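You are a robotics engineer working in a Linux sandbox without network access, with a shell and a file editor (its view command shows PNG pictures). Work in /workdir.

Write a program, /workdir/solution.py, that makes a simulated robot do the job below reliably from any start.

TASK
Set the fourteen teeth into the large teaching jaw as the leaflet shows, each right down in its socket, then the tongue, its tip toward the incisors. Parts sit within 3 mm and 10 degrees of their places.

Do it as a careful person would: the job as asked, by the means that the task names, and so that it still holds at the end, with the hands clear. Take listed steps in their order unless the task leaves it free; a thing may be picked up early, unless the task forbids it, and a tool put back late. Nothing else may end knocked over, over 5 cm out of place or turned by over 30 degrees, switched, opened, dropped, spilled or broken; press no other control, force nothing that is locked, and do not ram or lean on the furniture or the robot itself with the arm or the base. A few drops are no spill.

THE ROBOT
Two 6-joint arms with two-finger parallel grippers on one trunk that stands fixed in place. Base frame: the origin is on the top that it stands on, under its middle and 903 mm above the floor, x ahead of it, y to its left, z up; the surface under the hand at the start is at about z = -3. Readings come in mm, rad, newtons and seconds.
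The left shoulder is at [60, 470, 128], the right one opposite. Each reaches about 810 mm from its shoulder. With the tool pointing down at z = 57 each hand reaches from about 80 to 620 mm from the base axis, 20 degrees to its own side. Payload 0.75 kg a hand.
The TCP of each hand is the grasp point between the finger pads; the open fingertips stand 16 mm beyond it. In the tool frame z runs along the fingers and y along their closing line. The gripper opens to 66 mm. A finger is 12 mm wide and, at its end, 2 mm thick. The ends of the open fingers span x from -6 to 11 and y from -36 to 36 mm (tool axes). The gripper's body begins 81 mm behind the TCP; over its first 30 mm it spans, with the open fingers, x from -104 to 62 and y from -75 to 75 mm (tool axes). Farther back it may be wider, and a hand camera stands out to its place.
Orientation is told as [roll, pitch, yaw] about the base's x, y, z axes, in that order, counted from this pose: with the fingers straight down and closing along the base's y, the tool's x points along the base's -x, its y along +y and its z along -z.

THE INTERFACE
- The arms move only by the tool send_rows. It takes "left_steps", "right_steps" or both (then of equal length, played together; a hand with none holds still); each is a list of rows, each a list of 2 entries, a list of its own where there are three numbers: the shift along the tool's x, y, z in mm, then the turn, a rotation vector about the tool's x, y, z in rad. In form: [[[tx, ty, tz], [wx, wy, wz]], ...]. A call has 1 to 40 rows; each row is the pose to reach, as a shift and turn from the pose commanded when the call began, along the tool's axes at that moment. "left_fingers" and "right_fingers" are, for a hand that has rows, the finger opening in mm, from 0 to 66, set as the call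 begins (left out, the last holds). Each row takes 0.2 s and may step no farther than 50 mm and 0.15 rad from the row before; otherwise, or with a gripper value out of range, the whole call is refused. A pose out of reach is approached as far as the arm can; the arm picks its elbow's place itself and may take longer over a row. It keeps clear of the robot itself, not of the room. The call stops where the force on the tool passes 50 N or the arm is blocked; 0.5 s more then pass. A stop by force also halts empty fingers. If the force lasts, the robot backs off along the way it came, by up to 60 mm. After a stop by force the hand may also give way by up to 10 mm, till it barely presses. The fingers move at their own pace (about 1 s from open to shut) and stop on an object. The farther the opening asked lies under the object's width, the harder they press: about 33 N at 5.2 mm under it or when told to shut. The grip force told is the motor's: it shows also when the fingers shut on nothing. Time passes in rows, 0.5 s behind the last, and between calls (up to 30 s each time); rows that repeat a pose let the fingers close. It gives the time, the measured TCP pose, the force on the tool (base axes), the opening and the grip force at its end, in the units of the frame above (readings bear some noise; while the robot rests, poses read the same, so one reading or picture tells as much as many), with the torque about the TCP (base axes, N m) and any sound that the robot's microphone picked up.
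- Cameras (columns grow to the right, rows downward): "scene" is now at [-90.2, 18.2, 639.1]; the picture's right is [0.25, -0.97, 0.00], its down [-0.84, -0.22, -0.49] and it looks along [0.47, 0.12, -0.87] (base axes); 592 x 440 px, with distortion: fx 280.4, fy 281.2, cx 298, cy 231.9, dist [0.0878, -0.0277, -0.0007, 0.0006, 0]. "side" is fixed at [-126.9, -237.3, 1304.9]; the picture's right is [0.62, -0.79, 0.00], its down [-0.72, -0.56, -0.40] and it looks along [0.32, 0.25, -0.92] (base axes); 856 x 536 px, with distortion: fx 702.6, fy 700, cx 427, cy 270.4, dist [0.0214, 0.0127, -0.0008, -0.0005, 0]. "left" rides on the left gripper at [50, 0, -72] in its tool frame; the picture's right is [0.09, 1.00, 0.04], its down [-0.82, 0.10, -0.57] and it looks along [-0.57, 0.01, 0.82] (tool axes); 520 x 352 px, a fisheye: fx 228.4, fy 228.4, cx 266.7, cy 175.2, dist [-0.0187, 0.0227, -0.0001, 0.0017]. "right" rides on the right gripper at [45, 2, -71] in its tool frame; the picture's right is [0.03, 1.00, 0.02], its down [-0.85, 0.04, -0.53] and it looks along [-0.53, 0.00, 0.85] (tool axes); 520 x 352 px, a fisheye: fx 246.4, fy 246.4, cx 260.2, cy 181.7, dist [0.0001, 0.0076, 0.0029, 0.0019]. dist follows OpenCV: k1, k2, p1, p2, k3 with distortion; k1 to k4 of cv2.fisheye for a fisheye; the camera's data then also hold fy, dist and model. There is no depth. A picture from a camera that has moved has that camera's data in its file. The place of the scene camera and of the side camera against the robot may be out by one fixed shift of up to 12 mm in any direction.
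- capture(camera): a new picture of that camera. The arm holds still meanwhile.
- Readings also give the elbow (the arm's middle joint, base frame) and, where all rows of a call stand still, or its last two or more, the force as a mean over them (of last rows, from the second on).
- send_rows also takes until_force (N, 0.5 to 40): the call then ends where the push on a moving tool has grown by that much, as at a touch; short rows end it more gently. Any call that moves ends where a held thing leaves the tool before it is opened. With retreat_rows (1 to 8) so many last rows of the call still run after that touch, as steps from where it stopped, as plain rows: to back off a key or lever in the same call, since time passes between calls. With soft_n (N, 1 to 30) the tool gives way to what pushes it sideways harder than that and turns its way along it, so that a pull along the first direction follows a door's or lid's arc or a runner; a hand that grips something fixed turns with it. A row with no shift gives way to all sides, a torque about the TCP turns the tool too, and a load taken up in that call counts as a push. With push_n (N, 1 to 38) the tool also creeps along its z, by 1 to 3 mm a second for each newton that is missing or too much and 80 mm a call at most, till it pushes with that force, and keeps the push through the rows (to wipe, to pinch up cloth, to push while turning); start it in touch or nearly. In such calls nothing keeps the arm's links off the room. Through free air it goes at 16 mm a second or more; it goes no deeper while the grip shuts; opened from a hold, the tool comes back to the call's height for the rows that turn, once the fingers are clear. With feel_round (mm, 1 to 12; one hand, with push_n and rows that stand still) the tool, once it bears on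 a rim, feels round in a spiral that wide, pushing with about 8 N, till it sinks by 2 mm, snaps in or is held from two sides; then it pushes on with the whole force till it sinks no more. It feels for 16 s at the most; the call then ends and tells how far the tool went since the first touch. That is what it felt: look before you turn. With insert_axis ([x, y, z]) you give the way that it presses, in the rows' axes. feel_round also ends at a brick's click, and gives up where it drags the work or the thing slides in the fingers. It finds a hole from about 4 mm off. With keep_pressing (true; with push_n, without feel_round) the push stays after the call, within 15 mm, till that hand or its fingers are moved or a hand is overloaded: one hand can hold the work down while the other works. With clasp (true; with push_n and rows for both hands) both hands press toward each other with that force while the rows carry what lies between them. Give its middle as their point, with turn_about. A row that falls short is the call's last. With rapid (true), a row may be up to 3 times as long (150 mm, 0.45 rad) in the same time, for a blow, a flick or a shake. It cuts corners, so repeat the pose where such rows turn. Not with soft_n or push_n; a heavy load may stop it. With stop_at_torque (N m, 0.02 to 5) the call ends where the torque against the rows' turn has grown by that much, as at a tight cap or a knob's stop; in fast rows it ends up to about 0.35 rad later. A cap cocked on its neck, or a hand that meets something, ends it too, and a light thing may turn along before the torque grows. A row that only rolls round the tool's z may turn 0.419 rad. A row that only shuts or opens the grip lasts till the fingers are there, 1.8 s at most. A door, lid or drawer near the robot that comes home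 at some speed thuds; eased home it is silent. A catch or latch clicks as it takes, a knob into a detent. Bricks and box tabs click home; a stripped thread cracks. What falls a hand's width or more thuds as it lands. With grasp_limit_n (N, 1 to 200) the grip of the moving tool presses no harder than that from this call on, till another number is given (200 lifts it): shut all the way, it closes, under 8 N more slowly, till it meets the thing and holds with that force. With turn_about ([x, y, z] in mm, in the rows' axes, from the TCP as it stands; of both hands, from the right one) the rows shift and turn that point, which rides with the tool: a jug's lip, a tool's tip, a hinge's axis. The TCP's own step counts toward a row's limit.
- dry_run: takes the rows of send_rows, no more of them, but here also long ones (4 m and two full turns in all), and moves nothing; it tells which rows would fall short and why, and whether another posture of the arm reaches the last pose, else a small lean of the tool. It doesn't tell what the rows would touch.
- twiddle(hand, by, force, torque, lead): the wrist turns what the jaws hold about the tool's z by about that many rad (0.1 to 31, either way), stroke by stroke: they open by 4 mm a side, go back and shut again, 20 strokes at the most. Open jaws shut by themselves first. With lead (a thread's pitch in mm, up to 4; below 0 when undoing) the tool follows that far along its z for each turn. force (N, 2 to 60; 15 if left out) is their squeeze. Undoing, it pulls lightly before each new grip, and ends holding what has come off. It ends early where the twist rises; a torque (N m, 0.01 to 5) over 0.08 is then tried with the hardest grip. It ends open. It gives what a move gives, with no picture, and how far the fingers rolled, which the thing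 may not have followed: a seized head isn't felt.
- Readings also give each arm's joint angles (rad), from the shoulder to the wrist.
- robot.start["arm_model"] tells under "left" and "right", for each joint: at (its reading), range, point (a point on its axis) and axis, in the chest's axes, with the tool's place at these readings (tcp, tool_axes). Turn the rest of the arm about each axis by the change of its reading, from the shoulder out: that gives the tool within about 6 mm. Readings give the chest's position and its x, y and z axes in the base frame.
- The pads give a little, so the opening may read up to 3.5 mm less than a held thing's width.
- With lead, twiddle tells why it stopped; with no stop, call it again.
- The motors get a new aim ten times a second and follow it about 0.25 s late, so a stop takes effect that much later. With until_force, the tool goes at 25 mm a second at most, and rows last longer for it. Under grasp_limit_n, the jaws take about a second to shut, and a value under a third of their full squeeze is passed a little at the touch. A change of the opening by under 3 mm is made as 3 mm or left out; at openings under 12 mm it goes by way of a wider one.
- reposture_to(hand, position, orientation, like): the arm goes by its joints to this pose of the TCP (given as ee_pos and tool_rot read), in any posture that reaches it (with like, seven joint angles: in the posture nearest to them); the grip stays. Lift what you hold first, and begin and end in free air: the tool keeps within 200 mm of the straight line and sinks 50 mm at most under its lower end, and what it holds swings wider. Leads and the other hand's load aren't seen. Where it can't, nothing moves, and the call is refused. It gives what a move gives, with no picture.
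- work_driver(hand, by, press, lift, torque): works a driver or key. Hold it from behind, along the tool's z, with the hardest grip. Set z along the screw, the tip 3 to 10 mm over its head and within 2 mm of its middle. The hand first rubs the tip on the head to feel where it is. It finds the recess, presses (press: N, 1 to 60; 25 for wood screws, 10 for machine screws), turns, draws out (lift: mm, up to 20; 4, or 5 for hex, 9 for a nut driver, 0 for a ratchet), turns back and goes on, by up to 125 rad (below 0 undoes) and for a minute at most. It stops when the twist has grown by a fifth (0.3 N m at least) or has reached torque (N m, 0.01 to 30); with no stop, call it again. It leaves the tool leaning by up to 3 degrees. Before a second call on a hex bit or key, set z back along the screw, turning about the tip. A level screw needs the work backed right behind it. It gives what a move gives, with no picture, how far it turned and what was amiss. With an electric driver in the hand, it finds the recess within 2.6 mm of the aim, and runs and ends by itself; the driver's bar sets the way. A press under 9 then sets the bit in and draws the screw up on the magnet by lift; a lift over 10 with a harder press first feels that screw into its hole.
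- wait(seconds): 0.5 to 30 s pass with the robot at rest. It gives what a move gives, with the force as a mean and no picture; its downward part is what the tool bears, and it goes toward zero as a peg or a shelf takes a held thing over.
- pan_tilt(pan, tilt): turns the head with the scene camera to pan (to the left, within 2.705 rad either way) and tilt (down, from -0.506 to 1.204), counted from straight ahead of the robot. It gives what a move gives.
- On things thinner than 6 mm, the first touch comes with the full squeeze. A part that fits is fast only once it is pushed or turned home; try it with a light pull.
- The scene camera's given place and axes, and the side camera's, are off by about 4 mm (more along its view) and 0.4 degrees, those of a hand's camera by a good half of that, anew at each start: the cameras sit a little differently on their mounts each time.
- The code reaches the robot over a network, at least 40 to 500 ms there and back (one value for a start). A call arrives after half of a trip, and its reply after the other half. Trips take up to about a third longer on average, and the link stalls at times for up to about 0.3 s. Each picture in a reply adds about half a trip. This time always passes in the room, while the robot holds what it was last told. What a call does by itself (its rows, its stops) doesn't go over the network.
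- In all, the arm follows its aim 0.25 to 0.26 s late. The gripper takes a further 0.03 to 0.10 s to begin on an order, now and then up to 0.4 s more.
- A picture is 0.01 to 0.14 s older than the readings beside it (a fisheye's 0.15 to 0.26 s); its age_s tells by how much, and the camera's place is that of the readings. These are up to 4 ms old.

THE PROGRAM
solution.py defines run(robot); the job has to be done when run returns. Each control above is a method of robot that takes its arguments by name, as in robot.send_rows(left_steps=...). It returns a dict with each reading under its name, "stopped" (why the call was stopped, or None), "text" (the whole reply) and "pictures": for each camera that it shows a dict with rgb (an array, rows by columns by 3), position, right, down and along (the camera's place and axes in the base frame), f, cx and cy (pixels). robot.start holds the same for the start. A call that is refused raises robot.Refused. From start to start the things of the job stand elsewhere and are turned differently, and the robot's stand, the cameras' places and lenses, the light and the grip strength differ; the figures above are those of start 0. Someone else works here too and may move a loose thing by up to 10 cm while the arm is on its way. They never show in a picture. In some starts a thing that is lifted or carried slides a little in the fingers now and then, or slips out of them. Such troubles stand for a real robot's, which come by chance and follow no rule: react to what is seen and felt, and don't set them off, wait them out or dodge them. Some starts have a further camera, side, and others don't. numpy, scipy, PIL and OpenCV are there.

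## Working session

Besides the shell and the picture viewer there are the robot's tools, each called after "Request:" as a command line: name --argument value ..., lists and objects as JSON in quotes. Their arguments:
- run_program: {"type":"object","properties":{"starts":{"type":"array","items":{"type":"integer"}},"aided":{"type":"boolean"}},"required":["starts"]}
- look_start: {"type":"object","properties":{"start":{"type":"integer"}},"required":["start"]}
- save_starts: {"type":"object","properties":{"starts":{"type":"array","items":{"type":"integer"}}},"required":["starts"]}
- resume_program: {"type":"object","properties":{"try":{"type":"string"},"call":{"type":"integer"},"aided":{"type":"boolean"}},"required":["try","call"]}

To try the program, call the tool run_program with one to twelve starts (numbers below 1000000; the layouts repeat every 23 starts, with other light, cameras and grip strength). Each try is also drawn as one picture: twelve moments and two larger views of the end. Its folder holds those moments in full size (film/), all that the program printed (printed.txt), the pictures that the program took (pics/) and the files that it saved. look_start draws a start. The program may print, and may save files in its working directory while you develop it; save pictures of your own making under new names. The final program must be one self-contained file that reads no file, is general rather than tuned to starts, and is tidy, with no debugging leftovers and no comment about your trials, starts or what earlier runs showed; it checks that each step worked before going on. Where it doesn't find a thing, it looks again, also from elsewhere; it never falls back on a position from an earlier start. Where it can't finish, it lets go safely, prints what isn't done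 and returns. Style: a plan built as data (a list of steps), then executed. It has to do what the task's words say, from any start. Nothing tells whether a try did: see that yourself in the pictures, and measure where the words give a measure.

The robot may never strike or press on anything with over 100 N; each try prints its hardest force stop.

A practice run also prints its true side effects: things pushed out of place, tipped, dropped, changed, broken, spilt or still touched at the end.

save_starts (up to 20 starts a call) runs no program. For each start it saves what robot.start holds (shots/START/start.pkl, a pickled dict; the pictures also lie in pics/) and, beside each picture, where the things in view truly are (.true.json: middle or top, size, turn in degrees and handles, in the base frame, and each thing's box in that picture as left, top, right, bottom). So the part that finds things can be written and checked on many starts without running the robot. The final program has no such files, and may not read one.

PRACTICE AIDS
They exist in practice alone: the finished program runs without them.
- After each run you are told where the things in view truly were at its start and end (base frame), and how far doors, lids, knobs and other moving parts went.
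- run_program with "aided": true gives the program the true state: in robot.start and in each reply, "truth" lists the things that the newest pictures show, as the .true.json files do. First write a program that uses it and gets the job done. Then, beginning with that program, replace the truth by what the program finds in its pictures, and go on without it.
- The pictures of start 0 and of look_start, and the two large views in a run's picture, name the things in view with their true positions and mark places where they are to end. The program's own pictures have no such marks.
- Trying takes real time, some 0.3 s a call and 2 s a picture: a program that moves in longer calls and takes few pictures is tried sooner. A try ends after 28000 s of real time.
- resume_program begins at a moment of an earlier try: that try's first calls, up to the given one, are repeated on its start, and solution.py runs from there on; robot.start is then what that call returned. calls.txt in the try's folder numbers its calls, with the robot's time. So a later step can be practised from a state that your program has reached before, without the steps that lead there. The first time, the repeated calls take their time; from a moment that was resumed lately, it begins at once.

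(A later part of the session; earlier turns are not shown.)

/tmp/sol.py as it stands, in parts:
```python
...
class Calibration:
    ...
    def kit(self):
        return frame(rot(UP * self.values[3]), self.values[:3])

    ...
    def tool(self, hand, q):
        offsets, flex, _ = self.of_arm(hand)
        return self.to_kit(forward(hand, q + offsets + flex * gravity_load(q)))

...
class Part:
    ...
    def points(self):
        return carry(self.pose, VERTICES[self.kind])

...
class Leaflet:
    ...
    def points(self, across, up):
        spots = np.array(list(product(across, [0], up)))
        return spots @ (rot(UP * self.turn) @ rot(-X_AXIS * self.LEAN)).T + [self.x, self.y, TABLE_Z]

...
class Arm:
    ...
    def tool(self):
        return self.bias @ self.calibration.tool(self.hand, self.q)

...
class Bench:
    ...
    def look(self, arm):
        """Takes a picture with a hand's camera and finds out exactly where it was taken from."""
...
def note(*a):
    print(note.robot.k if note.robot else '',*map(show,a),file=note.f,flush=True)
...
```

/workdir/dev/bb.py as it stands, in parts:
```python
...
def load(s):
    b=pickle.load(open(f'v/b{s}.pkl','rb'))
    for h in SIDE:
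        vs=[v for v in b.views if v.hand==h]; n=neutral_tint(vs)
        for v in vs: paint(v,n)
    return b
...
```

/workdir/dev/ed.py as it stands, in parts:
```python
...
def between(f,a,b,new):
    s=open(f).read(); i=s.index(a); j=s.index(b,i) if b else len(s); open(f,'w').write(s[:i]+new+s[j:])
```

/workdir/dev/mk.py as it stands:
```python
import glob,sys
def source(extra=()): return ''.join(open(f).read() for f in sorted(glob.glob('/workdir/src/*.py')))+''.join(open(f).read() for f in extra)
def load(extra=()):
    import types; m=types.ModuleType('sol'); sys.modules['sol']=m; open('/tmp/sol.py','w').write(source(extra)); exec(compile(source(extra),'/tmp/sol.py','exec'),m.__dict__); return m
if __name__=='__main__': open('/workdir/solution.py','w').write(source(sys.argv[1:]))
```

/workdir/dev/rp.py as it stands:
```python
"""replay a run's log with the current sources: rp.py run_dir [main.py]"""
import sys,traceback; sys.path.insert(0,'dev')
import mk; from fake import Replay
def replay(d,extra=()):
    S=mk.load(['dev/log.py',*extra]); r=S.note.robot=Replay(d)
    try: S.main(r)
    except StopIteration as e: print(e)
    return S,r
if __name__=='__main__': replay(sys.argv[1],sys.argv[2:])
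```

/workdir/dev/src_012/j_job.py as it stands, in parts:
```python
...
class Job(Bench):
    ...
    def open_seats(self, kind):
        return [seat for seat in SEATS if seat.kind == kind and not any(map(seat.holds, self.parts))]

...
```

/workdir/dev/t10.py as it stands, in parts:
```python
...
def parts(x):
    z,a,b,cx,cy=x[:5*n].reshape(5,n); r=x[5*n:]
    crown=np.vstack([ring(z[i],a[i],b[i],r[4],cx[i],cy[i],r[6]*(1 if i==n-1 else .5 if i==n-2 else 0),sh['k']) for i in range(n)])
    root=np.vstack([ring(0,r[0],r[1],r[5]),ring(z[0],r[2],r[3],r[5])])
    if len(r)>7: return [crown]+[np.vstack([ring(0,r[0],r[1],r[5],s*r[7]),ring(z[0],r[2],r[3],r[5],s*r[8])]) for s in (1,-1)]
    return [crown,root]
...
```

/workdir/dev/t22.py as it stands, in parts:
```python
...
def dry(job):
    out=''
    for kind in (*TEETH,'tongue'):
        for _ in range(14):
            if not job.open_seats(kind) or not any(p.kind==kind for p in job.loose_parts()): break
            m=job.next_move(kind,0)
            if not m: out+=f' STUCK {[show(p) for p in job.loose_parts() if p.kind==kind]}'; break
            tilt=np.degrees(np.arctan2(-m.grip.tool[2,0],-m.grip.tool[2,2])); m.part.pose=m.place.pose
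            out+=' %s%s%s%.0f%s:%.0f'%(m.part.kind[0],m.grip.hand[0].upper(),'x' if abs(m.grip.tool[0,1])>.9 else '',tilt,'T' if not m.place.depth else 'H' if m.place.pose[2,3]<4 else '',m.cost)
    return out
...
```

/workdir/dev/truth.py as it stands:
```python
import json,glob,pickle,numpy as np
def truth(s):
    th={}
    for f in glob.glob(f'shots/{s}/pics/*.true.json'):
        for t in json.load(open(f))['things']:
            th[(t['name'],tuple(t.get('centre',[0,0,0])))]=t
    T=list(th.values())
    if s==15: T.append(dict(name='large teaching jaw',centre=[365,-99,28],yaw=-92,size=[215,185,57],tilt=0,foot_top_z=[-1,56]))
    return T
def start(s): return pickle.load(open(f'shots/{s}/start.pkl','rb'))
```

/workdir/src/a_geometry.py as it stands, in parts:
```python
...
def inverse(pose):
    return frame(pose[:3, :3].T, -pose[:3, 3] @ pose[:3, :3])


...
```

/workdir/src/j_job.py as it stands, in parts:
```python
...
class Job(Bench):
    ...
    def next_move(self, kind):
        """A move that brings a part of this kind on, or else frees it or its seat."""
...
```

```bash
    turns = (tool_axes(*np.radians(way)) for way in product(range(0, 360, 15), range(-180, 180, 15)))
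    grips = []
    for axes in filter(lambda axes: part.pose[2, :3] @ axes[:, 2] < -0.6, turns):
        for along, shallow in product(range(-32, 9, 5), (0, 3)):
            tool = frame(axes, MIDDLES[part.kind] + length * along - axes @ (PAD + shallow * UP))
            x, y, z = carry(inverse(tool), skin).T
            outside = np.maximum(z - FINGERTIP[2], abs(x - PAD[0]) - 5 + 0.28 * (z - FINGERTIP[2]))
            pinched = y[(outside < 0) & (z > 4)]
            if len(pinched) < 10 or np.ptp(pinched) > OPEN - 9:
                continue
            taper = np.ptp(y[outside < 3]) - np.ptp(pinched)
            middle = (pinched.min() + pinched.max()) / 2
            grips += [Grip(hand, shifted(tool, axes[:, 1] * (middle + aside)), np.ptp(pinched),
                           2 * taper + shallow + abs(aside) + abs(along) / 15, False, 2.5)
                      for aside in (0, -2, 2) for hand in SIDE if taper < 1.5]
    return grips


@dataclass(eq=False)
class Move:
    part: Part
    grip: Grip
    place: Place
    cost: float


class Planner:
    """Finds the next move on a part's best route to one of the goals.

    A route may lead by way of holders or of the bare table, to change the hand or the grip.
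    """

    RELAY_COST = 3.0

    def __init__(self, bench, part, grips, held=None):
        """held is the grip in which the part already is, if any."""
        self.part, self.calibration = part, bench.calibration
        self.others = bench.besides(part)
        self.obstacles = bench.obstacles(without=part)
        self.grips = np.array(grips + [held] * bool(held))
        self.taking = np.where(self.grips == held, 0, np.inf) if held else self.strains(part.pose)
        # for each grip: the cost from holding the part in it on, and where to leave it first
        self.onward = np.full(len(self.grips), np.inf)
        self.first = np.full(len(self.grips), None)
        self.relays = []

    def narrow(self, count):
        """Keeps only so many of the grips, of all sorts that can be taken."""
        order = np.argsort(self.taking)[:np.isfinite(self.taking).sum() + 1]
        kept = order[np.unique((np.linspace(0, 1, count) ** 2 * (len(order) - 1)).astype(int))]
        self.grips, self.taking, self.onward, self.first = (
            column[kept] for column in (self.grips, self.taking, self.onward, self.first))

    def offer(self, place, costs):
        self.first[costs < self.onward] = place
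        self.onward = np.minimum(costs, self.onward)

    def vacant(self, place):
        points = carry(place.pose, VERTICES[self.part.kind][::4])
        if place.sort == "table":
            return self.obstacles.clearance(points + 12.5 * UP) >= 12
        return all(other.distance(points + lift * UP).min() > -1.5 for other in self.others for lift in (0, 20, 40))

    def strain(self, grip, pose, gap):
        """How awkward a grip is at a pose, with the fingers opened by a gap on each side."""
        tool, scale = pose @ grip.tool, self.calibration.scale
        if tool[2, 2] > -0.2 or abs(tool[2, 1]) > 0.72:
            return np.inf
        margin = min(joint_margin(self.calibration.joints(grip.hand, shifted(tool, UP * lift)))
                     for lift in (0, 42))
        if margin < 0.03:
            return np.inf
        fingers = np.vstack([finger_points(grip.width * scale + extra) for extra in (0, 2 * gap)])
        finger_room = self.obstacles.clearance(carry(tool, fingers / scale))
        body_room = self.obstacles.clearance(carry(tool, BODY_POINTS / scale))
        if finger_room < 0 or body_room < 5:
            return np.inf
        return 3 / (finger_room + 0.7) + 15 / body_room + 0.15 / margin

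    def strains(self, pose, gap=None):
        return np.array([self.strain(grip, pose, gap or grip.gap) + grip.cost / 2 for grip in self.grips])

    def aim_at(self, goals):
        for place in filter(self.vacant, goals):
            crooked = [np.inf if place.depth and not grip.square else 0 for grip in self.grips]
            self.offer(place, self.strains(shifted(place.pose, 3 * UP), 2.5) + crooked)

    def allow(self, places):
        """Lets routes also lead by way of these places."""
        self.relays += [(place, self.strains(place.pose)) for place in filter(self.vacant, places)]
        crooked = np.array([0 if grip.square else np.inf for grip in self.grips])
        for place, strains in self.relays * 2:
            leaving = strains + crooked if place.depth else strains
            self.offer(place, leaving + self.RELAY_COST + (strains + self.onward).min())

    def best_move(self, whims=0.0):
        costs = self.taking + self.onward + whims
        return Move(self.part, self.grips[costs.argmin()], self.first[costs.argmin()], costs.min())


EOF
python3 - <<'EOF'
import sys; sys.path.insert(0,'/workdir/dev'); from ed import *
f='/workdir/src/e_parts.py'
sub(f,'def loft(','RING = 40  # vertices round a piece\n\n\ndef loft(')
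sub(f,'count, rings = 40, []','rings = []')
sub(f,'np.arange(count) * 2 * np.pi / count','np.arange(RING) * 2 * np.pi / RING')
sub(f,'power, count)','power, RING)')
EOF
cat > src/j_job.py <<'EOF'
# ------------------------------------------------------------------------------ the job

GRIP_FORCE = 25.0
PAD_GIVE = 1.3  # by which the opening reads less than a held part's width


class Job(Bench):
    """The steps of the plan."""

    def __init__(self, robot):
        super().__init__(robot)
        self.random = np.random.default_rng(0)
        self.setbacks = 0  # moves that have failed in a row

    def easiest(self, planners):
        """The easiest of the planners' moves, if any; after setbacks, others get a chance too."""
        moves = [planner.best_move(self.random.uniform(0, min(self.setbacks, 4), len(planner.grips)))
                 for planner in planners]
        return min((move for move in moves if np.isfinite(move.cost)), key=lambda move: move.cost, default=None)

    def advance(self, parts, goals):
        """A move that brings one of the parts nearer to one of the goals."""
        planners = [Planner(self, part, crown_grips(part)) for part in parts]
        for planner in planners:
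            planner.aim_at(goals)
        for relays, good_enough in ((holder_places, 7), (table_places, 22)):
            move = self.easiest(planners)
            if move and move.cost < good_enough:
                return move
            for planner in planners:
                planner.allow(relays(planner.part))
        return self.easiest(planners)

    def clear_away(self, parts):
        """A move that lays one of the parts on the bare table, unless it lies there already."""
        planners = []
        for part in parts:
            laid = np.linalg.norm(SPOTS - carry(part.pose, 30 * UP)[:2], axis=1).min() < 12 and part.pose[2, 2] > 0
            if not laid:
                planners.append(Planner(self, part, rough_grips(part)))
                planners[-1].narrow(80)
                planners[-1].aim_at(table_places(part))
        return self.easiest(planners)

    def next_move(self, kind):
        """A move that brings a part of this kind on, or else frees it or its seat."""
        goals, loose = seat_places(self.open_seats([kind]), self.kit), self.loose_parts()
        wanted = [part for part in loose if part.kind == kind]
        if not (wanted and goals):
            return None
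        mouths = np.array([goal.pose[:3, 3] + UP * goal.depth for goal in goals])
        middles = np.array([part.middle for part in wanted])
        return (self.advance(wanted, goals)
                or self.clear_away([part for part in loose if part.distance(mouths).min() < 35])
                or self.clear_away(wanted)
                or self.clear_away([part for part in loose if part.distance(middles).min() < 50]))

    def take(self, arm, part, grip):
        """Grasps and lifts a part; False if it isn't where it was, or the fingers didn't get it."""
        scale, obstacles = self.calibration.scale, self.obstacles(without=part)

        def goal(back=0.0):
            tool = part.pose @ grip.tool
            return shifted(tool, way_out(tool) * back)

        opening = max(np.minimum(grip.width * scale + 2 * grip.gap + np.array([6, 3, 0]), OPEN),
                      key=lambda opening: min(obstacles.clearance(carry(goal(4), finger_points(opening) / scale)), 3))
        if not (self.travel(arm, self.above(arm, goal(38), opening), opening)
                and self.confirm(part, [self.look(arm)])):
            return False
        arm.glide(goal(30))
        arm.settle(goal(30), 1.5)
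        if not (arm.glide(goal(), 7) and self.confirm(part, [self.look(arm)]) and arm.settle(goal(), 1.1) < 3):
            arm.back_out()
            return False
        arm.set_fingers(0, grasp_limit_n=GRIP_FORCE)
        note("closed", arm.miss(goal()), arm.opening, grip.width * scale)
        if abs(arm.opening + PAD_GIVE - grip.width * scale) < 2.5 + 0.1 * grip.width:
            in_hand = inverse(arm.tool) @ part.pose
            arm.load, arm.in_hand = part, shifted(in_hand, -Y_AXIS * carry(in_hand @ grip.tool, PAD))
        else:
            arm.set_fingers(opening)
        arm.back_out()
        return arm.still_holds()

    def inspect(self, arm):
        """Measures how the held part sits in the fingers, with both hands' cameras; False if it can't be made out."""
        part, others, side = arm.load, self.besides(arm.load), SIDE[arm.hand]
        spot = max((np.array([side * x, -180, 75]) for x in (50, 110, -10, 170)), key=lambda spot: min(
            [60] + [other.distance(spot * [1, 1, 0] + [[0, 0, 0], [side * 130, 0, 0]]).min() for other in others]))
        axes = tool_axes(-np.pi / 2, 0)
        helper, q = self.vantage([other for other in self.arms.values() if other is not arm],
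                                 spot - 15 * UP, 90 + 90 * side, 25, 230)
        if not (helper and self.travel(arm, self.calibration.joints(arm.hand, frame(axes, spot - axes @ PAD)))
                and self.fly(helper, q, OPEN)):
            return False
        sights = [(view, free_of(view, others)) for view in (self.look(arm), self.look(helper))]
        for swings, slides in (([0], [0]), (range(-90, 91, 15), (-4, 0, 4))):
            guesses = []
            for swing, x, z in product(swings, slides, slides):
                in_hand = frame(rot(Y_AXIS * np.radians(swing)), PAD + (x, 0, z)) @ frame(origin=-PAD) @ arm.in_hand
                guesses.append(Part(part.kind, arm.tool @ in_hand))
                guesses[-1].match = fit(guesses[-1], sights, play_in(in_hand, (2, 0.5, 2), (2, 8, 2)),
                                        (8, 5, 3, 2, 2))[0] - abs(swing) / 1000
            best = max(guesses, key=lambda guess: guess.match)
            note("inspect", best.match, frame(origin=-PAD) @ inverse(arm.tool) @ best.pose @ inverse(arm.in_hand) @ frame(origin=PAD))
            if best.match > 0.65:
                break
        if best.match > 0.45:
            arm.in_hand = inverse(arm.tool) @ best.pose
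        return best.match > 0.45

    def sits_still(self, arm):
        """Whether the hand's camera shows the held part where it is thought to be in the fingers."""
        view = self.look(arm)
        seen = Part(arm.load.kind, arm.tool @ arm.in_hand)
        before = seen.points()
        share, count = fit(seen, [(view, free_of(view, self.besides(arm.load)))],
                           play_in(arm.in_hand, (0.5, 0.3, 1), 1), (7, 5, 3, 2, 2))
        note("track", share, count, np.linalg.norm(seen.points() - before, axis=1).max())
        return count < 15 or share > 0.4 and np.linalg.norm(seen.points() - before, axis=1).max() < 2.2

    def reconsider(self, arm, grip, place):
        """The place for the held part: the planned one, unless the grip no longer suits it."""
        part = arm.load
        held = Grip(arm.hand, inverse(arm.in_hand), grip.width, square=grip.square)
        planner = Planner(self, part, crown_grips(part), held)
        planner.aim_at([place])
        if not self.easiest([planner]):
            planner.aim_at(seat_places(self.open_seats([part.kind]), self.kit))
            planner.allow(holder_places(part))
        if not self.easiest([planner]):
            planner = Planner(self, part, [], held)
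            planner.aim_at(table_places(Part(part.kind, frame(TOOL_DOWN) @ arm.in_hand)))
        move = self.easiest([planner])
        if move and move.place is not place: note("replanned", move.place.sort)
        return move.place if move else place

    def lower(self, arm, place):
        """Brings the held part down into a place; False as soon as anything isn't as expected."""
        def goal(height):
            return arm.tool_for(place.pose, height)

        def height():
            return (arm.tool @ arm.in_hand)[2, 3] - place.pose[2, 3]

        if not self.travel(arm, self.above(arm, goal(place.depth + 32), arm.opening)):
            return False
        self.look(arm)
        if not self.kit.jaw_known:
            return False
        if place.sort == "table":
            return arm.glide(goal(4), 8) and arm.glide(goal(0), 4, in_air=False)
        if not (arm.glide(goal(place.depth + 6), 8) and self.sits_still(arm)
                and arm.settle(goal(place.depth + 3), 1.0, arm.in_hand[:3, 3]) < 2.5 and arm.still_holds()):
            return False
        if not (arm.glide(goal(place.depth - 7), 4, in_air=False) and note("entered", inverse(place.pose) @ arm.tool @ arm.in_hand, place.depth) is None and height() < place.depth - 3
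                and self.sits_still(arm)):
            return False
        for push in (0, 2.5, 5):
            if not arm.glide(goal(-push), 5, in_air=False):
                return False
        note("pressed", inverse(place.pose) @ arm.tool @ arm.in_hand, arm.reply[arm.hand + "_contact_force"][2])
        return height() < (2.5 if place.sort == "seat" else 7)

    def deliver(self, arm, move, unsure):
        """Puts the held part down, trying anew after a hitch; gives the place where it is then."""
        grip, place = move.grip, move.place
        for attempt in range(6):
            if not self.kit.jaw_known:
                motion = self.find_jaw([arm])
                place = replace(place, pose=motion @ place.pose) if place.sort == "seat" else place
            if place.depth and (unsure or attempt):
                made_out = attempt < 3 and self.inspect(arm)
                if not arm.still_holds():
                    break
                place = self.reconsider(arm, replace(grip, square=made_out), place)
            if self.lower(arm, place):
                return place
            note("hitch")
            if not arm.still_holds():
                break
            arm.back_out(35)
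        return None

    def let_go(self, arm):
        arm.set_fingers(arm.opening + PAD_GIVE + 5)
        arm.load = None
        arm.back_out()

    def make(self, move):
        """Makes a move and looks at its outcome; if it fails, finds out where the parts are now."""
        part, arm = move.part, self.arms[move.grip.hand]
        note("==", move.part, arm.hand, "xy"[int(abs(move.grip.tool[1, 1]) > .7)] if move.grip.square else "rough", "tilt", np.degrees(np.arctan2(-move.grip.tool[2, 0], -move.grip.tool[2, 2])), "to", move.place.sort, move.place.pose, move.cost)
        unsure = part.pose[2, 2] < 0.99 or move.place.sort == "holder" or ALWAYS
        place = self.take(arm, part, move.grip) and self.deliver(arm, move, unsure)
        self.let_go(arm) if arm.load else arm.back_out()
        if place:
            part.pose = place.pose
            views = [self.look(arm)]
            azimuth = np.degrees(np.arctan2(*(views[0].eye - part.middle)[1::-1]))
            views += self.look_at([arm], part.middle, [azimuth + 70 * SIDE[arm.hand] * np.sign(arm.q[5])], 52, 170)
            if self.confirm(part, views, 2, 4):
                note("left", inverse(place.pose @ frame(origin=MIDDLES[part.kind])) @ part.pose @ frame(origin=MIDDLES[part.kind]))
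                return True
        note("FAILED")
        self.parts.remove(part)
        self.search(arm, part.middle if place else arm.tool[:3, 3])
        return False

    def set_parts(self, *kinds):
        """Fills the seats of these kinds, one kind after the other."""
        for kind in kinds:
            for _ in range(8 + 4 * len(self.open_seats([kind]))):
                if not self.kit.jaw_known:
                    self.find_jaw(self.arms.values())
                move = self.next_move(kind)
                if not move:
                    break
                self.setbacks = 0 if self.make(move) else self.setbacks + 1
        return not self.open_seats(kinds)

    def make_sure(self, *kinds):
        """Looks the jaw over, and sets anew whatever of these kinds doesn't sit right."""
        for _ in range(3):
            self.findable = len(SEATS)
            self.complete_stock(self.tour(ROUND_THE_JAW, origin=shifted(self.kit.jaw, 65 * UP)))
            if not self.open_seats(kinds):
                break
            self.set_parts(*kinds)
        return not self.open_seats(kinds)

    def stand_back(self):
        for arm in self.arms.values():
            self.fly(arm, Arm.PARKED)


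PLAN = [("find the mat with the jaw", Job.find_kit, ()),
        ("find the teeth and the tongue", Job.survey, ()),
        ("set the molars", Job.set_parts, ("molar",)),
        ("set the premolars", Job.set_parts, ("premolar",)),
        ("set the canines", Job.set_parts, ("canine",)),
        ("set the incisors", Job.set_parts, ("incisor",)),
        ("make sure of the teeth", Job.make_sure, TEETH),
        ("set the tongue", Job.set_parts, ("tongue",)),
        ("make sure of all parts", Job.make_sure, (*TEETH, "tongue"))]


def run(robot):
    job = Job(robot)
    for name, step, arguments in PLAN:
        if not step(job, *arguments):
            print("Could not", name)
    job.stand_back()
EOF
python3 - <<'EOF'
import sys; sys.path.insert(0,'/workdir/dev'); from ed import *
sub('/workdir/src/a_geometry.py','import dataclass','import dataclass, replace')
sub('/workdir/src/f_seeing.py','def fit(','''def play_in(in_hand, shifts, degrees):
    """The same for a part that has this pose in the fingers, along the tool's axes."""
    return spring(carry(inverse(in_hand), PAD), shifts, degrees, in_hand[:3, :3].T)


def fit(''')
sub('/workdir/dev/log.py','class Logged','ALWAYS=True\nclass Logged')
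EOF
cat > /workdir/dev/t28.py <<'EOF'
from hh import *
kit=Kit()
for d in sys.argv[1:]:
  R=recs(d); last=None; s=''
  for x in R:
    if x['held'] and x['take']['k']!=last:
        last=x['take']['k']; v=x['view']; v.kit=kit; k=x['held'][0]; g=x['take']['grip']; ih=x['take']['in_hand']; ih=shifted(ih,-Y_AXIS*carry(ih@g,PAD))
        s+='\n%d %s %s%4.0f:'%(x['k'],k[:3],'x' if abs(g[0,1])>.9 else 'y',np.degrees(np.arctan2(-g[2,0],-g[2,2])))
        free=free_of(v,x['parts'])
        for j,(sw,dz) in enumerate(((0,0),(0,0),(0,3),(10,0),(-10,0),(30,0),(-30,0))):
            i2=frame(rot(Y_AXIS*np.radians(sw)),PAD+(0,0,dz))@frame(origin=-PAD)@ih
            p=Part(k,x['tool']@i2); b=p.points(); sh,n=fit(p,[(v,free)],play_in(i2,(.5,.3,1),1),(7,5,3,2,2))
            s+='  %.2f/%d~%.1f'%(sh,n,np.linalg.norm(p.points()-b,axis=1).max())
            if j==0: ih=inverse(x['tool'])@p.pose
  print(s)
EOF
cd /workdir; OMP_NUM_THREADS=1 python3 dev/t28.py runs/012_start{0,8}
```

```text
64 mol y  10:  0.83/61~0.4  0.85/60~0.1  0.77/61~1.0  0.40/70~0.8  0.54/49~0.5  0.26/79~0.9  0.75/46~0.8
86 mol y  10:  0.76/54~0.4  0.77/54~0.3  0.77/54~1.4  0.27/60~0.4  0.51/45~0.4  0.23/73~2.0  0.59/42~0.5
107 mol y  10:  0.71/57~2.1  0.77/57~0.6  0.75/57~1.4  0.40/64~0.6  0.57/47~0.6  0.19/64~0.6  0.72/45~1.1
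132 pre y  10:  0.83/48~0.8  0.84/49~0.2  0.82/51~1.9  0.46/56~1.4  0.47/43~0.7  0.16/69~1.1  0.33/38~0.8
155 pre y  10:  0.85/57~0.6  0.86/56~0.1  0.86/57~1.9  0.56/65~1.1  0.44/49~0.5  0.21/75~0.5  0.32/40~0.6
178 pre y  10:  0.94/24~0.5  0.94/24~0.2  0.92/23~1.7  0.62/33~0.6  0.86/23~0.2  0.38/44~0.3  0.62/21~0.1
205 pre x  90:  0.81/81~0.4  0.82/81~0.2  0.81/81~2.0  0.83/76~0.4  0.75/83~0.3  0.72/67~1.1  0.39/83~2.6
235 pre x  50:  0.54/85~2.6  0.59/84~0.8  0.58/84~1.0  0.61/87~0.6  0.54/81~1.8  0.43/90~1.4  0.34/67~3.7
270 pre y  50:  0.59/56~1.0  0.61/56~0.7  0.53/58~1.0  0.48/55~0.9  0.60/57~1.3  0.42/53~0.9  0.32/66~1.1
305 can y  -0:  0.88/19~0.3  0.90/18~0.2  0.75/19~1.7  0.29/36~1.0  0.00/0~0.0  0.04/61~0.2  0.00/0~0.0
332 can y  -0:  0.85/46~1.2  0.85/47~0.2  0.85/48~2.0  0.29/59~0.9  0.35/36~1.6  0.12/69~1.3  0.22/36~1.2
367 inc x  -0:  0.85/31~0.3  0.85/31~0.1  0.83/29~1.7  0.36/39~1.5  0.62/22~1.8  0.01/57~0.1  0.36/23~2.6
387 inc y  -0:  0.75/25~0.6  0.77/25~0.2  0.67/20~1.5  0.27/35~0.6  0.52/14~1.3  0.11/59~0.3  0.00/0~0.0
422 inc y  -0:  0.71/25~0.1  0.72/25~0.1  0.75/24~1.1  0.34/38~0.3  0.00/0~0.0  0.13/47~0.8  0.00/0~0.0
446 inc y  10:  0.90/40~0.4  0.90/41~0.1  0.82/41~1.8  0.69/46~1.1  0.63/34~1.0  0.42/58~1.3  0.46/22~0.8
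468 inc y  70:  0.81/69~1.3  0.80/69~0.4  0.80/68~1.1  0.80/65~0.3  0.81/68~0.8  0.67/59~0.8  0.62/68~1.0
488 inc y  -0:  0.79/18~0.2  0.80/18~0.1  0.70/17~1.7  0.30/38~1.1  0.75/15~1.5  0.08/49~0.4  0.00/0~0.0
511 inc y  -0:  0.85/24~1.0  0.84/24~0.2  0.76/23~1.9  0.40/34~0.8  0.63/13~1.4  0.10/43~0.4  0.00/0~0.0
539 ton y  30:  0.68/56~1.0  0.72/55~0.5  0.68/56~2.2  0.21/60~0.7  0.42/55~1.6  0.07/72~0.4  0.13/59~2.2

53 mol y  10:  0.77/57~2.3  0.81/57~0.5  0.80/58~1.4  0.51/67~0.3  0.51/51~0.6  0.43/82~2.1  0.58/47~1.4
79 mol y  20:  0.76/66~1.4  0.78/65~0.4  0.71/66~0.6  0.46/74~1.3  0.45/59~1.2  0.38/76~1.5  0.65/48~1.5
100 mol y  10:  0.76/56~1.0  0.80/56~0.3  0.76/56~1.5  0.38/63~0.8  0.54/48~0.6  0.22/78~2.4  0.62/45~1.1
132 mol x -90:  0.67/94~1.0  0.68/94~0.2  0.67/93~1.9  0.48/82~2.4  0.51/105~1.6  0.43/53~0.5  0.30/123~1.5
153 mol x  40:  0.63/92~0.1  0.64/92~0.1  0.62/90~1.1  0.43/100~1.0  0.46/80~0.9  0.25/115~1.4  0.32/55~1.6
182 mol y  40:  0.66/81~2.7  0.74/82~0.8  0.66/82~0.8  0.53/82~1.3  0.50/75~1.5  0.45/86~0.3  0.36/59~2.9
203 pre y  10:  0.81/52~0.6  0.81/51~0.2  0.80/51~1.9  0.49/58~0.9  0.54/46~0.6  0.39/74~0.8  0.38/37~1.0
224 pre y  10:  0.74/45~1.4  0.78/44~0.3  0.76/42~1.5  0.60/49~0.8  0.40/32~0.9  0.36/67~0.6  0.36/19~0.4
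250 pre y  10:  0.95/18~0.2  0.96/17~0.1  0.87/16~1.7  0.58/30~0.4  0.80/15~0.5  0.42/43~0.8  0.00/0~0.0
272 pre y  10:  0.87/49~0.4  0.88/49~0.1  0.87/49~1.8  0.51/55~1.0  0.51/43~0.7  0.23/73~0.5  0.39/38~0.8
303 pre y  30:  0.64/44~0.5  0.66/44~0.1  0.69/42~0.9  0.60/45~0.6  0.49/44~0.6  0.42/60~0.4  0.35/46~0.2
324 can y  -0:  0.78/43~0.4  0.83/43~0.2  0.75/45~2.0  0.40/55~1.4  0.34/33~0.3  0.29/61~0.4  0.41/28~0.8
350 can y  -0:  0.75/24~0.4  0.76/23~0.2  0.64/22~1.1  0.25/39~1.0  0.00/0~0.0  0.09/65~0.3  0.00/0~0.0
371 inc x  -0:  0.71/30~0.7  0.73/30~0.3  0.72/32~1.7  0.53/41~1.6  0.47/24~1.6  0.35/58~0.5  0.32/22~2.6
391 inc y  -0:  0.92/27~0.5  0.92/27~0.1  0.79/27~1.6  0.58/37~0.8  0.49/21~0.5  0.28/55~0.9  0.00/0~0.0
413 inc y  10:  0.61/26~0.5  0.73/26~0.3  0.55/24~1.1  0.74/28~0.9  0.49/23~1.1  0.46/43~1.4  0.62/16~0.9
458 inc y  10:  0.85/27~0.1  0.85/27~0.1  0.73/27~1.8  0.82/29~0.9  0.72/25~1.3  0.54/47~1.2  0.54/17~0.6
487 inc y  10:  0.74/27~0.6  0.78/27~0.2  0.60/24~0.5  0.76/27~1.0  0.62/25~0.6  0.45/42~1.3  0.56/16~0.6
511 ton y  10:  0.77/60~1.1  0.79/60~0.5  0.78/60~1.8  0.34/61~1.5  0.52/59~2.5  0.12/60~0.6  0.02/57~0.5
```

```bash
cd /workdir && ls runs/014_start15 runs/014_start15/film; ls runs/014_start15/pics | tail -4; grep -rl "truly" runs/014_start15 | head; python3 - <<'EOF'
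import sys; sys.path.insert(0,'/workdir/dev'); from ed import *
f='src/j_job.py'
between(f,'        note("track", share','    def reconsider','''        note("track", share, count, np.linalg.norm(seen.points() - before, axis=1).max())
        if count < 15:
            return True
        if share < max(0.45, arm.load.match - 0.22) or np.linalg.norm(seen.points() - before, axis=1).max() > 2.2:
            return False
        arm.in_hand, arm.load.match = inverse(arm.tool) @ seen.pose, share
        return True

''')
sub(f,'''        self.look(arm)
        if not self.kit.jaw_known:
            return False
''','''        self.look(arm)
        arm.load.match = 0.0
        if not self.kit.jaw_known:
            return False
''')
f='dev/t22.py'
sub(f,'job.open_seats(kind)','job.open_seats([kind])'); sub(f,'next_move(kind,0)','next_move(kind)')
sub(f,"'x' if abs(m.grip.tool[0,1])>.9 else ''","'r' if m.grip.gap<3 else 'x' if abs(m.grip.tool[0,1])>.9 else ''")
EOF
export OMP_NUM_THREADS=1; python3 dev/t22.py 0 1 2 3 4 5 6 7 8 9 10 11 > /tmp/a.txt 2>&1 & python3 dev/t22.py 12 13 14 15 16 17 18 19 20 21 22 > /tmp/b.txt 2>&1; wait; cat /tmp/a.txt /tmp/b.txt | sed -E 's/ [a-z][LR]x?-?[0-9]+:[2-5]\b//g'
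```

```text
runs/014_start15:
calls.txt
film
film.png
log.pkl
notes.txt
pics
printed.txt
solution.py

runs/014_start15/film:
00_1715s.png
01_1715s.png
02_1806s.png
03_1806s.png
04_1806s.png
05_1901s.png
06_1901s.png
07_2001s.png
08_2001s.png
09_2001s.png
10_2017s.png
11_2017s.png
1055_right.json
1055_right.png
999_right.json
999_right.png
0 15 [357.  31.]  pLx-70T:21 pRx50H:11 17
1 15 [359. -46.]  mL-0H:9 14
2 15 [342.  42.]  tR10:8 13
3 15 [346. -80.]  mL-0H:9 14
4 15 [353. -45.]  mRx30H:9 pL10H:11 pL40:6 14
5 15 [358. -36.]  mL110T:16 16
6 15 [360. -53.]  13
7 15 [354. -75.]  pL50:7 13
8 15 [348. -74.]  mRr105T:7 mRx50H:12 pRx40H:10 20
9 15 [354.   5.]  13
10 15 [312.  13.]  13
11 15 [356. -25.]  mLx10H:9 pLx-80T:28 pRx50H:12 17
12 15 [350.  -6.]  mL-40:7 pRx50H:11 15
13 15 [363. -69.]  pR-40:7 13
14 15 [371. -29.]  mLx80T:19 mRx40H:10 pR50T:16 pR50:8 21
15 15 [365. -99.]  pL50:8 pR60T:21 pR70:12 cRx40H:12 iL20:7 19
16 15 [340. -75.]  pRr-90T:9 pR60:8 20
17 15 [358. -68.]  pL-40:11 13
18 15 [372. -14.]  mRx50H:12 pLx-80T:22 pRx50H:12 17
19 15 [341.  40.]  mLx90T:22 mRx40H:10 17
20 15 [348. -73.]  13
21 15 [334.   9.]  mL40:6 pRx10H:9 13
22 15 [337. -70.]  mL-0H:8 13
```

```bash
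cd /workdir && python3 dev/mk.py dev/log.py && python3 -c "import ast;ast.parse(open('solution.py').read())"
```

```text
(no output)
```

Request:
run_program --starts '[0,16]' --aided true

```text
start 0: the program ran to its end; ended at 128 s after 41 calls; force stops 0; side effects: none; picture: runs/015_start0/film.png
truly, at the start (base frame, mm): large incisor middle [257.0, 207.0, 37.0], turned -117.0 degrees; large incisor middle [304.0, -123.0, 34.0], turned -83.0 degrees; large canine middle [313.0, 261.0, 39.0], turned 149.0 degrees; large premolar middle [199.0, -148.0, 27.0], turned 130.0 degrees; large premolar middle [483.0, 166.0, 35.0], turned 102.0 degrees; large molar middle [341.0, -180.0, 32.0], turned -16.0 degrees; large molar middle [511.0, 304.0, 24.0], turned -179.0 degrees; large incisor middle [287.0, -205.0, 34.0], turned -163.0 degrees; large incisor middle [403.0, 274.0, 34.0], turned -15.0 degrees; large canine middle [268.0, -122.0, 39.0], turned 102.0 degrees; large premolar middle [214.0, 278.0, 27.0], turned -169.0 degrees; large premolar middle [189.0, 12.0, 6.0], turned 89.0 degrees; large molar middle [480.0, 259.0, 32.0], turned -2.0 degrees; large molar middle [374.0, 240.0, 32.0], turned 84.0 degrees; model tongue middle [440.0, -189.0, 31.0], turned -91.0 degrees; large teaching jaw middle [357.0, 31.0, 35.0], turned -91.0 degrees
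truly, at the end (base frame, mm): large incisor middle [257.0, 207.0, 37.0], turned -117.0 degrees; large incisor middle [304.0, -123.0, 34.0], turned -83.0 degrees; large canine middle [313.0, 261.0, 39.0], turned 149.0 degrees; large premolar middle [199.0, -148.0, 27.0], turned 130.0 degrees; large premolar middle [483.0, 166.0, 35.0], turned 102.0 degrees; large molar middle [341.0, -180.0, 32.0], turned -16.0 degrees; large molar middle [511.0, 304.0, 24.0], turned -179.0 degrees; large incisor middle [287.0, -205.0, 34.0], turned -163.0 degrees; large incisor middle [403.0, 274.0, 34.0], turned -15.0 degrees; large canine middle [268.0, -122.0, 39.0], turned 102.0 degrees; large premolar middle [214.0, 278.0, 27.0], turned -169.0 degrees; large premolar middle [189.0, 12.0, 6.0], turned 89.0 degrees; large molar middle [480.0, 259.0, 32.0], turned -2.0 degrees; large molar middle [374.0, 240.0, 32.0], turned 84.0 degrees; model tongue middle [440.0, -189.0, 31.0], turned -91.0 degrees; large teaching jaw middle [357.0, 31.0, 35.0], turned -91.0 degrees
Traceback (most recent call last):
  File "solution.py", line 1916, in run
    try: main(robot)
         ~~~~^^^^^^^
  File "solution.py", line 1882, in run
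    if not step(job, *arguments):
           ~~~~^^^^^^^^^^^^^^^^^
  File "solution.py", line 1392, in survey
    self.complete_stock(views)
    ~~~~~~~~~~~~~~~~~~~^^^^^^^
  File "solution.py", line 1429, in complete_stock
    self.take_stock(views)
    ~~~~~~~~~~~~~~~^^^^^^^
  File "solution.py", line 1416, in take_stock
    self.parts += [part] * (share > 0.55 and count > 30)
                  ~~~~~~~^~~~~~~~~~~~~~~~~~~~~~~~~~~~~~~
TypeError: can't multiply sequence by non-int of type 'numpy.bool'
real 104 cpu 10

start 16: the program ran to its end; ended at 128 s after 41 calls; force stops 0; side effects: none; picture: runs/015_start16/film.png
truly, at the start (base frame, mm): large incisor middle [233.0, 95.0, 36.0], turned 76.0 degrees; large incisor middle [298.0, -250.0, 36.0], turned 50.0 degrees; large canine middle [309.0, 156.0, 38.0], turned 50.0 degrees; large premolar middle [195.0, -251.0, 26.0], turned 140.0 degrees; large premolar middle [495.0, -54.0, 4.0], turned -177.0 degrees; large molar middle [355.0, -294.0, 31.0], turned 13.0 degrees; large molar middle [181.0, 209.0, 23.0], turned -49.0 degrees; large incisor middle [281.0, -334.0, 33.0], turned -72.0 degrees; large incisor middle [348.0, 207.0, 33.0], turned 87.0 degrees; large canine middle [242.0, -251.0, 42.0], turned -168.0 degrees; large premolar middle [485.0, 204.0, 26.0], turned -26.0 degrees; large premolar middle [217.0, -148.0, 33.0], turned -159.0 degrees; large molar middle [423.0, 100.0, 33.0], turned 1.0 degrees; large molar middle [331.0, 121.0, 31.0], turned -81.0 degrees; model tongue middle [433.0, -291.0, 30.0], turned -89.0 degrees; large teaching jaw middle [340.0, -75.0, 34.0], turned -89.0 degrees
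truly, at the end (base frame, mm): large incisor middle [233.0, 95.0, 36.0], turned 76.0 degrees; large incisor middle [298.0, -250.0, 36.0], turned 50.0 degrees; large canine middle [309.0, 156.0, 38.0], turned 50.0 degrees; large premolar middle [195.0, -251.0, 26.0], turned 140.0 degrees; large premolar middle [495.0, -54.0, 4.0], turned -177.0 degrees; large molar middle [355.0, -294.0, 31.0], turned 13.0 degrees; large molar middle [181.0, 209.0, 23.0], turned -49.0 degrees; large incisor middle [281.0, -334.0, 33.0], turned -72.0 degrees; large incisor middle [348.0, 207.0, 33.0], turned 87.0 degrees; large canine middle [242.0, -251.0, 42.0], turned -168.0 degrees; large premolar middle [485.0, 204.0, 26.0], turned -26.0 degrees; large premolar middle [217.0, -148.0, 33.0], turned -159.0 degrees; large molar middle [423.0, 100.0, 33.0], turned 1.0 degrees; large molar middle [331.0, 121.0, 31.0], turned -81.0 degrees; model tongue middle [433.0, -291.0, 30.0], turned -89.0 degrees; large teaching jaw middle [340.0, -75.0, 34.0], turned -89.0 degrees
Traceback (most recent call last):
  File "solution.py", line 1916, in run
    try: main(robot)
         ~~~~^^^^^^^
  File "solution.py", line 1882, in run
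    if not step(job, *arguments):
           ~~~~^^^^^^^^^^^^^^^^^
  File "solution.py", line 1392, in survey
    self.complete_stock(views)
    ~~~~~~~~~~~~~~~~~~~^^^^^^^
  File "solution.py", line 1429, in complete_stock
    self.take_stock(views)
    ~~~~~~~~~~~~~~~^^^^^^^
  File "solution.py", line 1416, in take_stock
    self.parts += [part] * (share > 0.55 and count > 30)
                  ~~~~~~~^~~~~~~~~~~~~~~~~~~~~~~~~~~~~~~
TypeError: can't multiply sequence by non-int of type 'numpy.bool'
real 109 cpu 10
```

```bash
cd /workdir && export OMP_NUM_THREADS=1 && python3 - <<'EOF'
import sys; sys.path.insert(0,'/workdir/dev'); from ed import *
sub('src/h_bench.py','''                self.parts += [part] * (share > 0.55 and count > 30)
''','''                if share > 0.55 and count > 30:
                    self.parts.append(part)
''')
EOF
python3 dev/rp.py runs/015_start16 | cut -c1-700; python3 -m pyflakes /tmp/sol.py 2>&1 | head; python3 dev/mk.py dev/log.py
```

```text
41 stock 16 15 ton(212 86 31 t1 m0.82) mol(-194 -4 40 t1 m0.81) mol(-170 85 44 t0 m0.79) mol(-283 -150 33 t0 m0.75) mol(215 10 41 t1 m0.83) pre(-271 148 37 t1 m0.70) pre(169 -147 38 t0 m0.74) can(-228 -25 53 t1 m0.76) pre(69 -122 45 t0 m0.80) pre(-17 168 1 t83 m0.72) can(170 -101 56 t0 m0.70) inc(-277 14 43 t0 m0.74) inc(-170 -101 46 t0 m0.76) inc(170 -45 47 t0 m0.76) inc(253 -64 44 t1 m0.75)
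41 == mol(215 10 41 t1 m0.83) right y tilt -0.00 to seat [75.6 17.6 28.7|0 0 76] 2.61
end of log
python3.13: No module named pyflakes
```

Request:
run_program --starts '[0,16]' --aided true

```text
start 0: the program ran to its end; ended at 1304 s after 647 calls; force stops 0; side effects: none; picture: runs/016_start0/film.png
truly, at the start (base frame, mm): large incisor middle [257.0, 207.0, 37.0], turned -117.0 degrees; large incisor middle [304.0, -123.0, 34.0], turned -83.0 degrees; large canine middle [313.0, 261.0, 39.0], turned 149.0 degrees; large premolar middle [199.0, -148.0, 27.0], turned 130.0 degrees; large premolar middle [483.0, 166.0, 35.0], turned 102.0 degrees; large molar middle [341.0, -180.0, 32.0], turned -16.0 degrees; large molar middle [511.0, 304.0, 24.0], turned -179.0 degrees; large incisor middle [287.0, -205.0, 34.0], turned -163.0 degrees; large incisor middle [403.0, 274.0, 34.0], turned -15.0 degrees; large canine middle [268.0, -122.0, 39.0], turned 102.0 degrees; large premolar middle [214.0, 278.0, 27.0], turned -169.0 degrees; large premolar middle [189.0, 12.0, 6.0], turned 89.0 degrees; large molar middle [480.0, 259.0, 32.0], turned -2.0 degrees; large molar middle [374.0, 240.0, 32.0], turned 84.0 degrees; model tongue middle [440.0, -189.0, 31.0], turned -91.0 degrees; large teaching jaw middle [357.0, 31.0, 35.0], turned -91.0 degrees
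truly, at the end (base frame, mm): large incisor middle [294.0, 23.0, 62.0], turned -83.0 degrees; large incisor middle [299.0, 5.0, 62.0], turned -66.0 degrees; large canine middle [311.0, 75.0, 61.0], turned -132.0 degrees; large premolar middle [326.0, -27.0, 60.0], turned 145.0 degrees; large premolar middle [329.0, 89.0, 60.0], turned 31.0 degrees; large molar middle [373.0, -47.0, 61.0], turned -15.0 degrees; large molar middle [409.0, 113.0, 61.0], turned -174.0 degrees; large incisor middle [299.0, 58.0, 62.0], turned -117.0 degrees; large incisor middle [293.0, 41.0, 62.0], turned 78.0 degrees; large canine middle [309.0, -12.0, 61.0], turned 131.0 degrees; large premolar middle [349.0, 99.0, 60.0], turned 22.0 degrees; large premolar middle [346.0, -37.0, 60.0], turned -24.0 degrees; large molar middle [376.0, 107.0, 61.0], turned 13.0 degrees; large molar middle [406.0, -53.0, 61.0], turned 173.0 degrees; model tongue middle [394.0, 30.0, 46.0], turned 179.0 degrees; rumpled scrub top middle [353.0, 513.0, 41.0], its own corners (two of the hem, then the upper outer ends) [[359.0, 419.0, 1.0], [334.0, 524.0, -1.0], [480.0, 430.0, 9.0], [292.0, 445.0, -2.0]], the middle of its top edge [388.0, 623.0, 2.0], 12% lying open
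real 1364 cpu 102

start 16: the program ran to its end; ended at 1489 s after 727 calls; force stops 0; side effects: none; picture: runs/016_start16/film.png
truly, at the start (base frame, mm): large incisor middle [233.0, 95.0, 36.0], turned 76.0 degrees; large incisor middle [298.0, -250.0, 36.0], turned 50.0 degrees; large canine middle [309.0, 156.0, 38.0], turned 50.0 degrees; large premolar middle [195.0, -251.0, 26.0], turned 140.0 degrees; large premolar middle [495.0, -54.0, 4.0], turned -177.0 degrees; large molar middle [355.0, -294.0, 31.0], turned 13.0 degrees; large molar middle [181.0, 209.0, 23.0], turned -49.0 degrees; large incisor middle [281.0, -334.0, 33.0], turned -72.0 degrees; large incisor middle [348.0, 207.0, 33.0], turned 87.0 degrees; large canine middle [242.0, -251.0, 42.0], turned -168.0 degrees; large premolar middle [485.0, 204.0, 26.0], turned -26.0 degrees; large premolar middle [217.0, -148.0, 33.0], turned -159.0 degrees; large molar middle [423.0, 100.0, 33.0], turned 1.0 degrees; large molar middle [331.0, 121.0, 31.0], turned -81.0 degrees; model tongue middle [433.0, -291.0, 30.0], turned -89.0 degrees; large teaching jaw middle [340.0, -75.0, 34.0], turned -89.0 degrees
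truly, at the end (base frame, mm): large incisor middle [282.0, -50.0, 61.0], turned 68.0 degrees; large incisor middle [278.0, -86.0, 61.0], turned -80.0 degrees; large canine middle [293.0, -33.0, 60.0], turned -131.0 degrees; large premolar middle [310.0, -18.0, 59.0], turned -145.0 degrees; large premolar middle [333.0, -143.0, 59.0], turned 159.0 degrees; large molar middle [360.0, -152.0, 60.0], turned -12.0 degrees; large molar middle [393.0, -157.0, 60.0], turned 175.0 degrees; large incisor middle [278.0, -67.0, 61.0], turned -96.0 degrees; large incisor middle [283.0, -103.0, 61.0], turned -63.0 degrees; large canine middle [295.0, -119.0, 60.0], turned 130.0 degrees; large premolar middle [330.0, -7.0, 59.0], turned 24.0 degrees; large premolar middle [313.0, -133.0, 59.0], turned -32.0 degrees; large molar middle [356.0, 2.0, 60.0], turned 14.0 degrees; large molar middle [389.0, 9.0, 60.0], turned -171.0 degrees; model tongue middle [378.0, -74.0, 45.0], turned -179.0 degrees; rumpled scrub top middle [316.0, 406.0, 40.0], its own corners (two of the hem, then the upper outer ends) [[326.0, 312.0, 0.0], [297.0, 416.0, -2.0], [447.0, 329.0, 8.0], [258.0, 335.0, -3.0]], the middle of its top edge [345.0, 517.0, 1.0], 12% lying open
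real 1667 cpu 105
```

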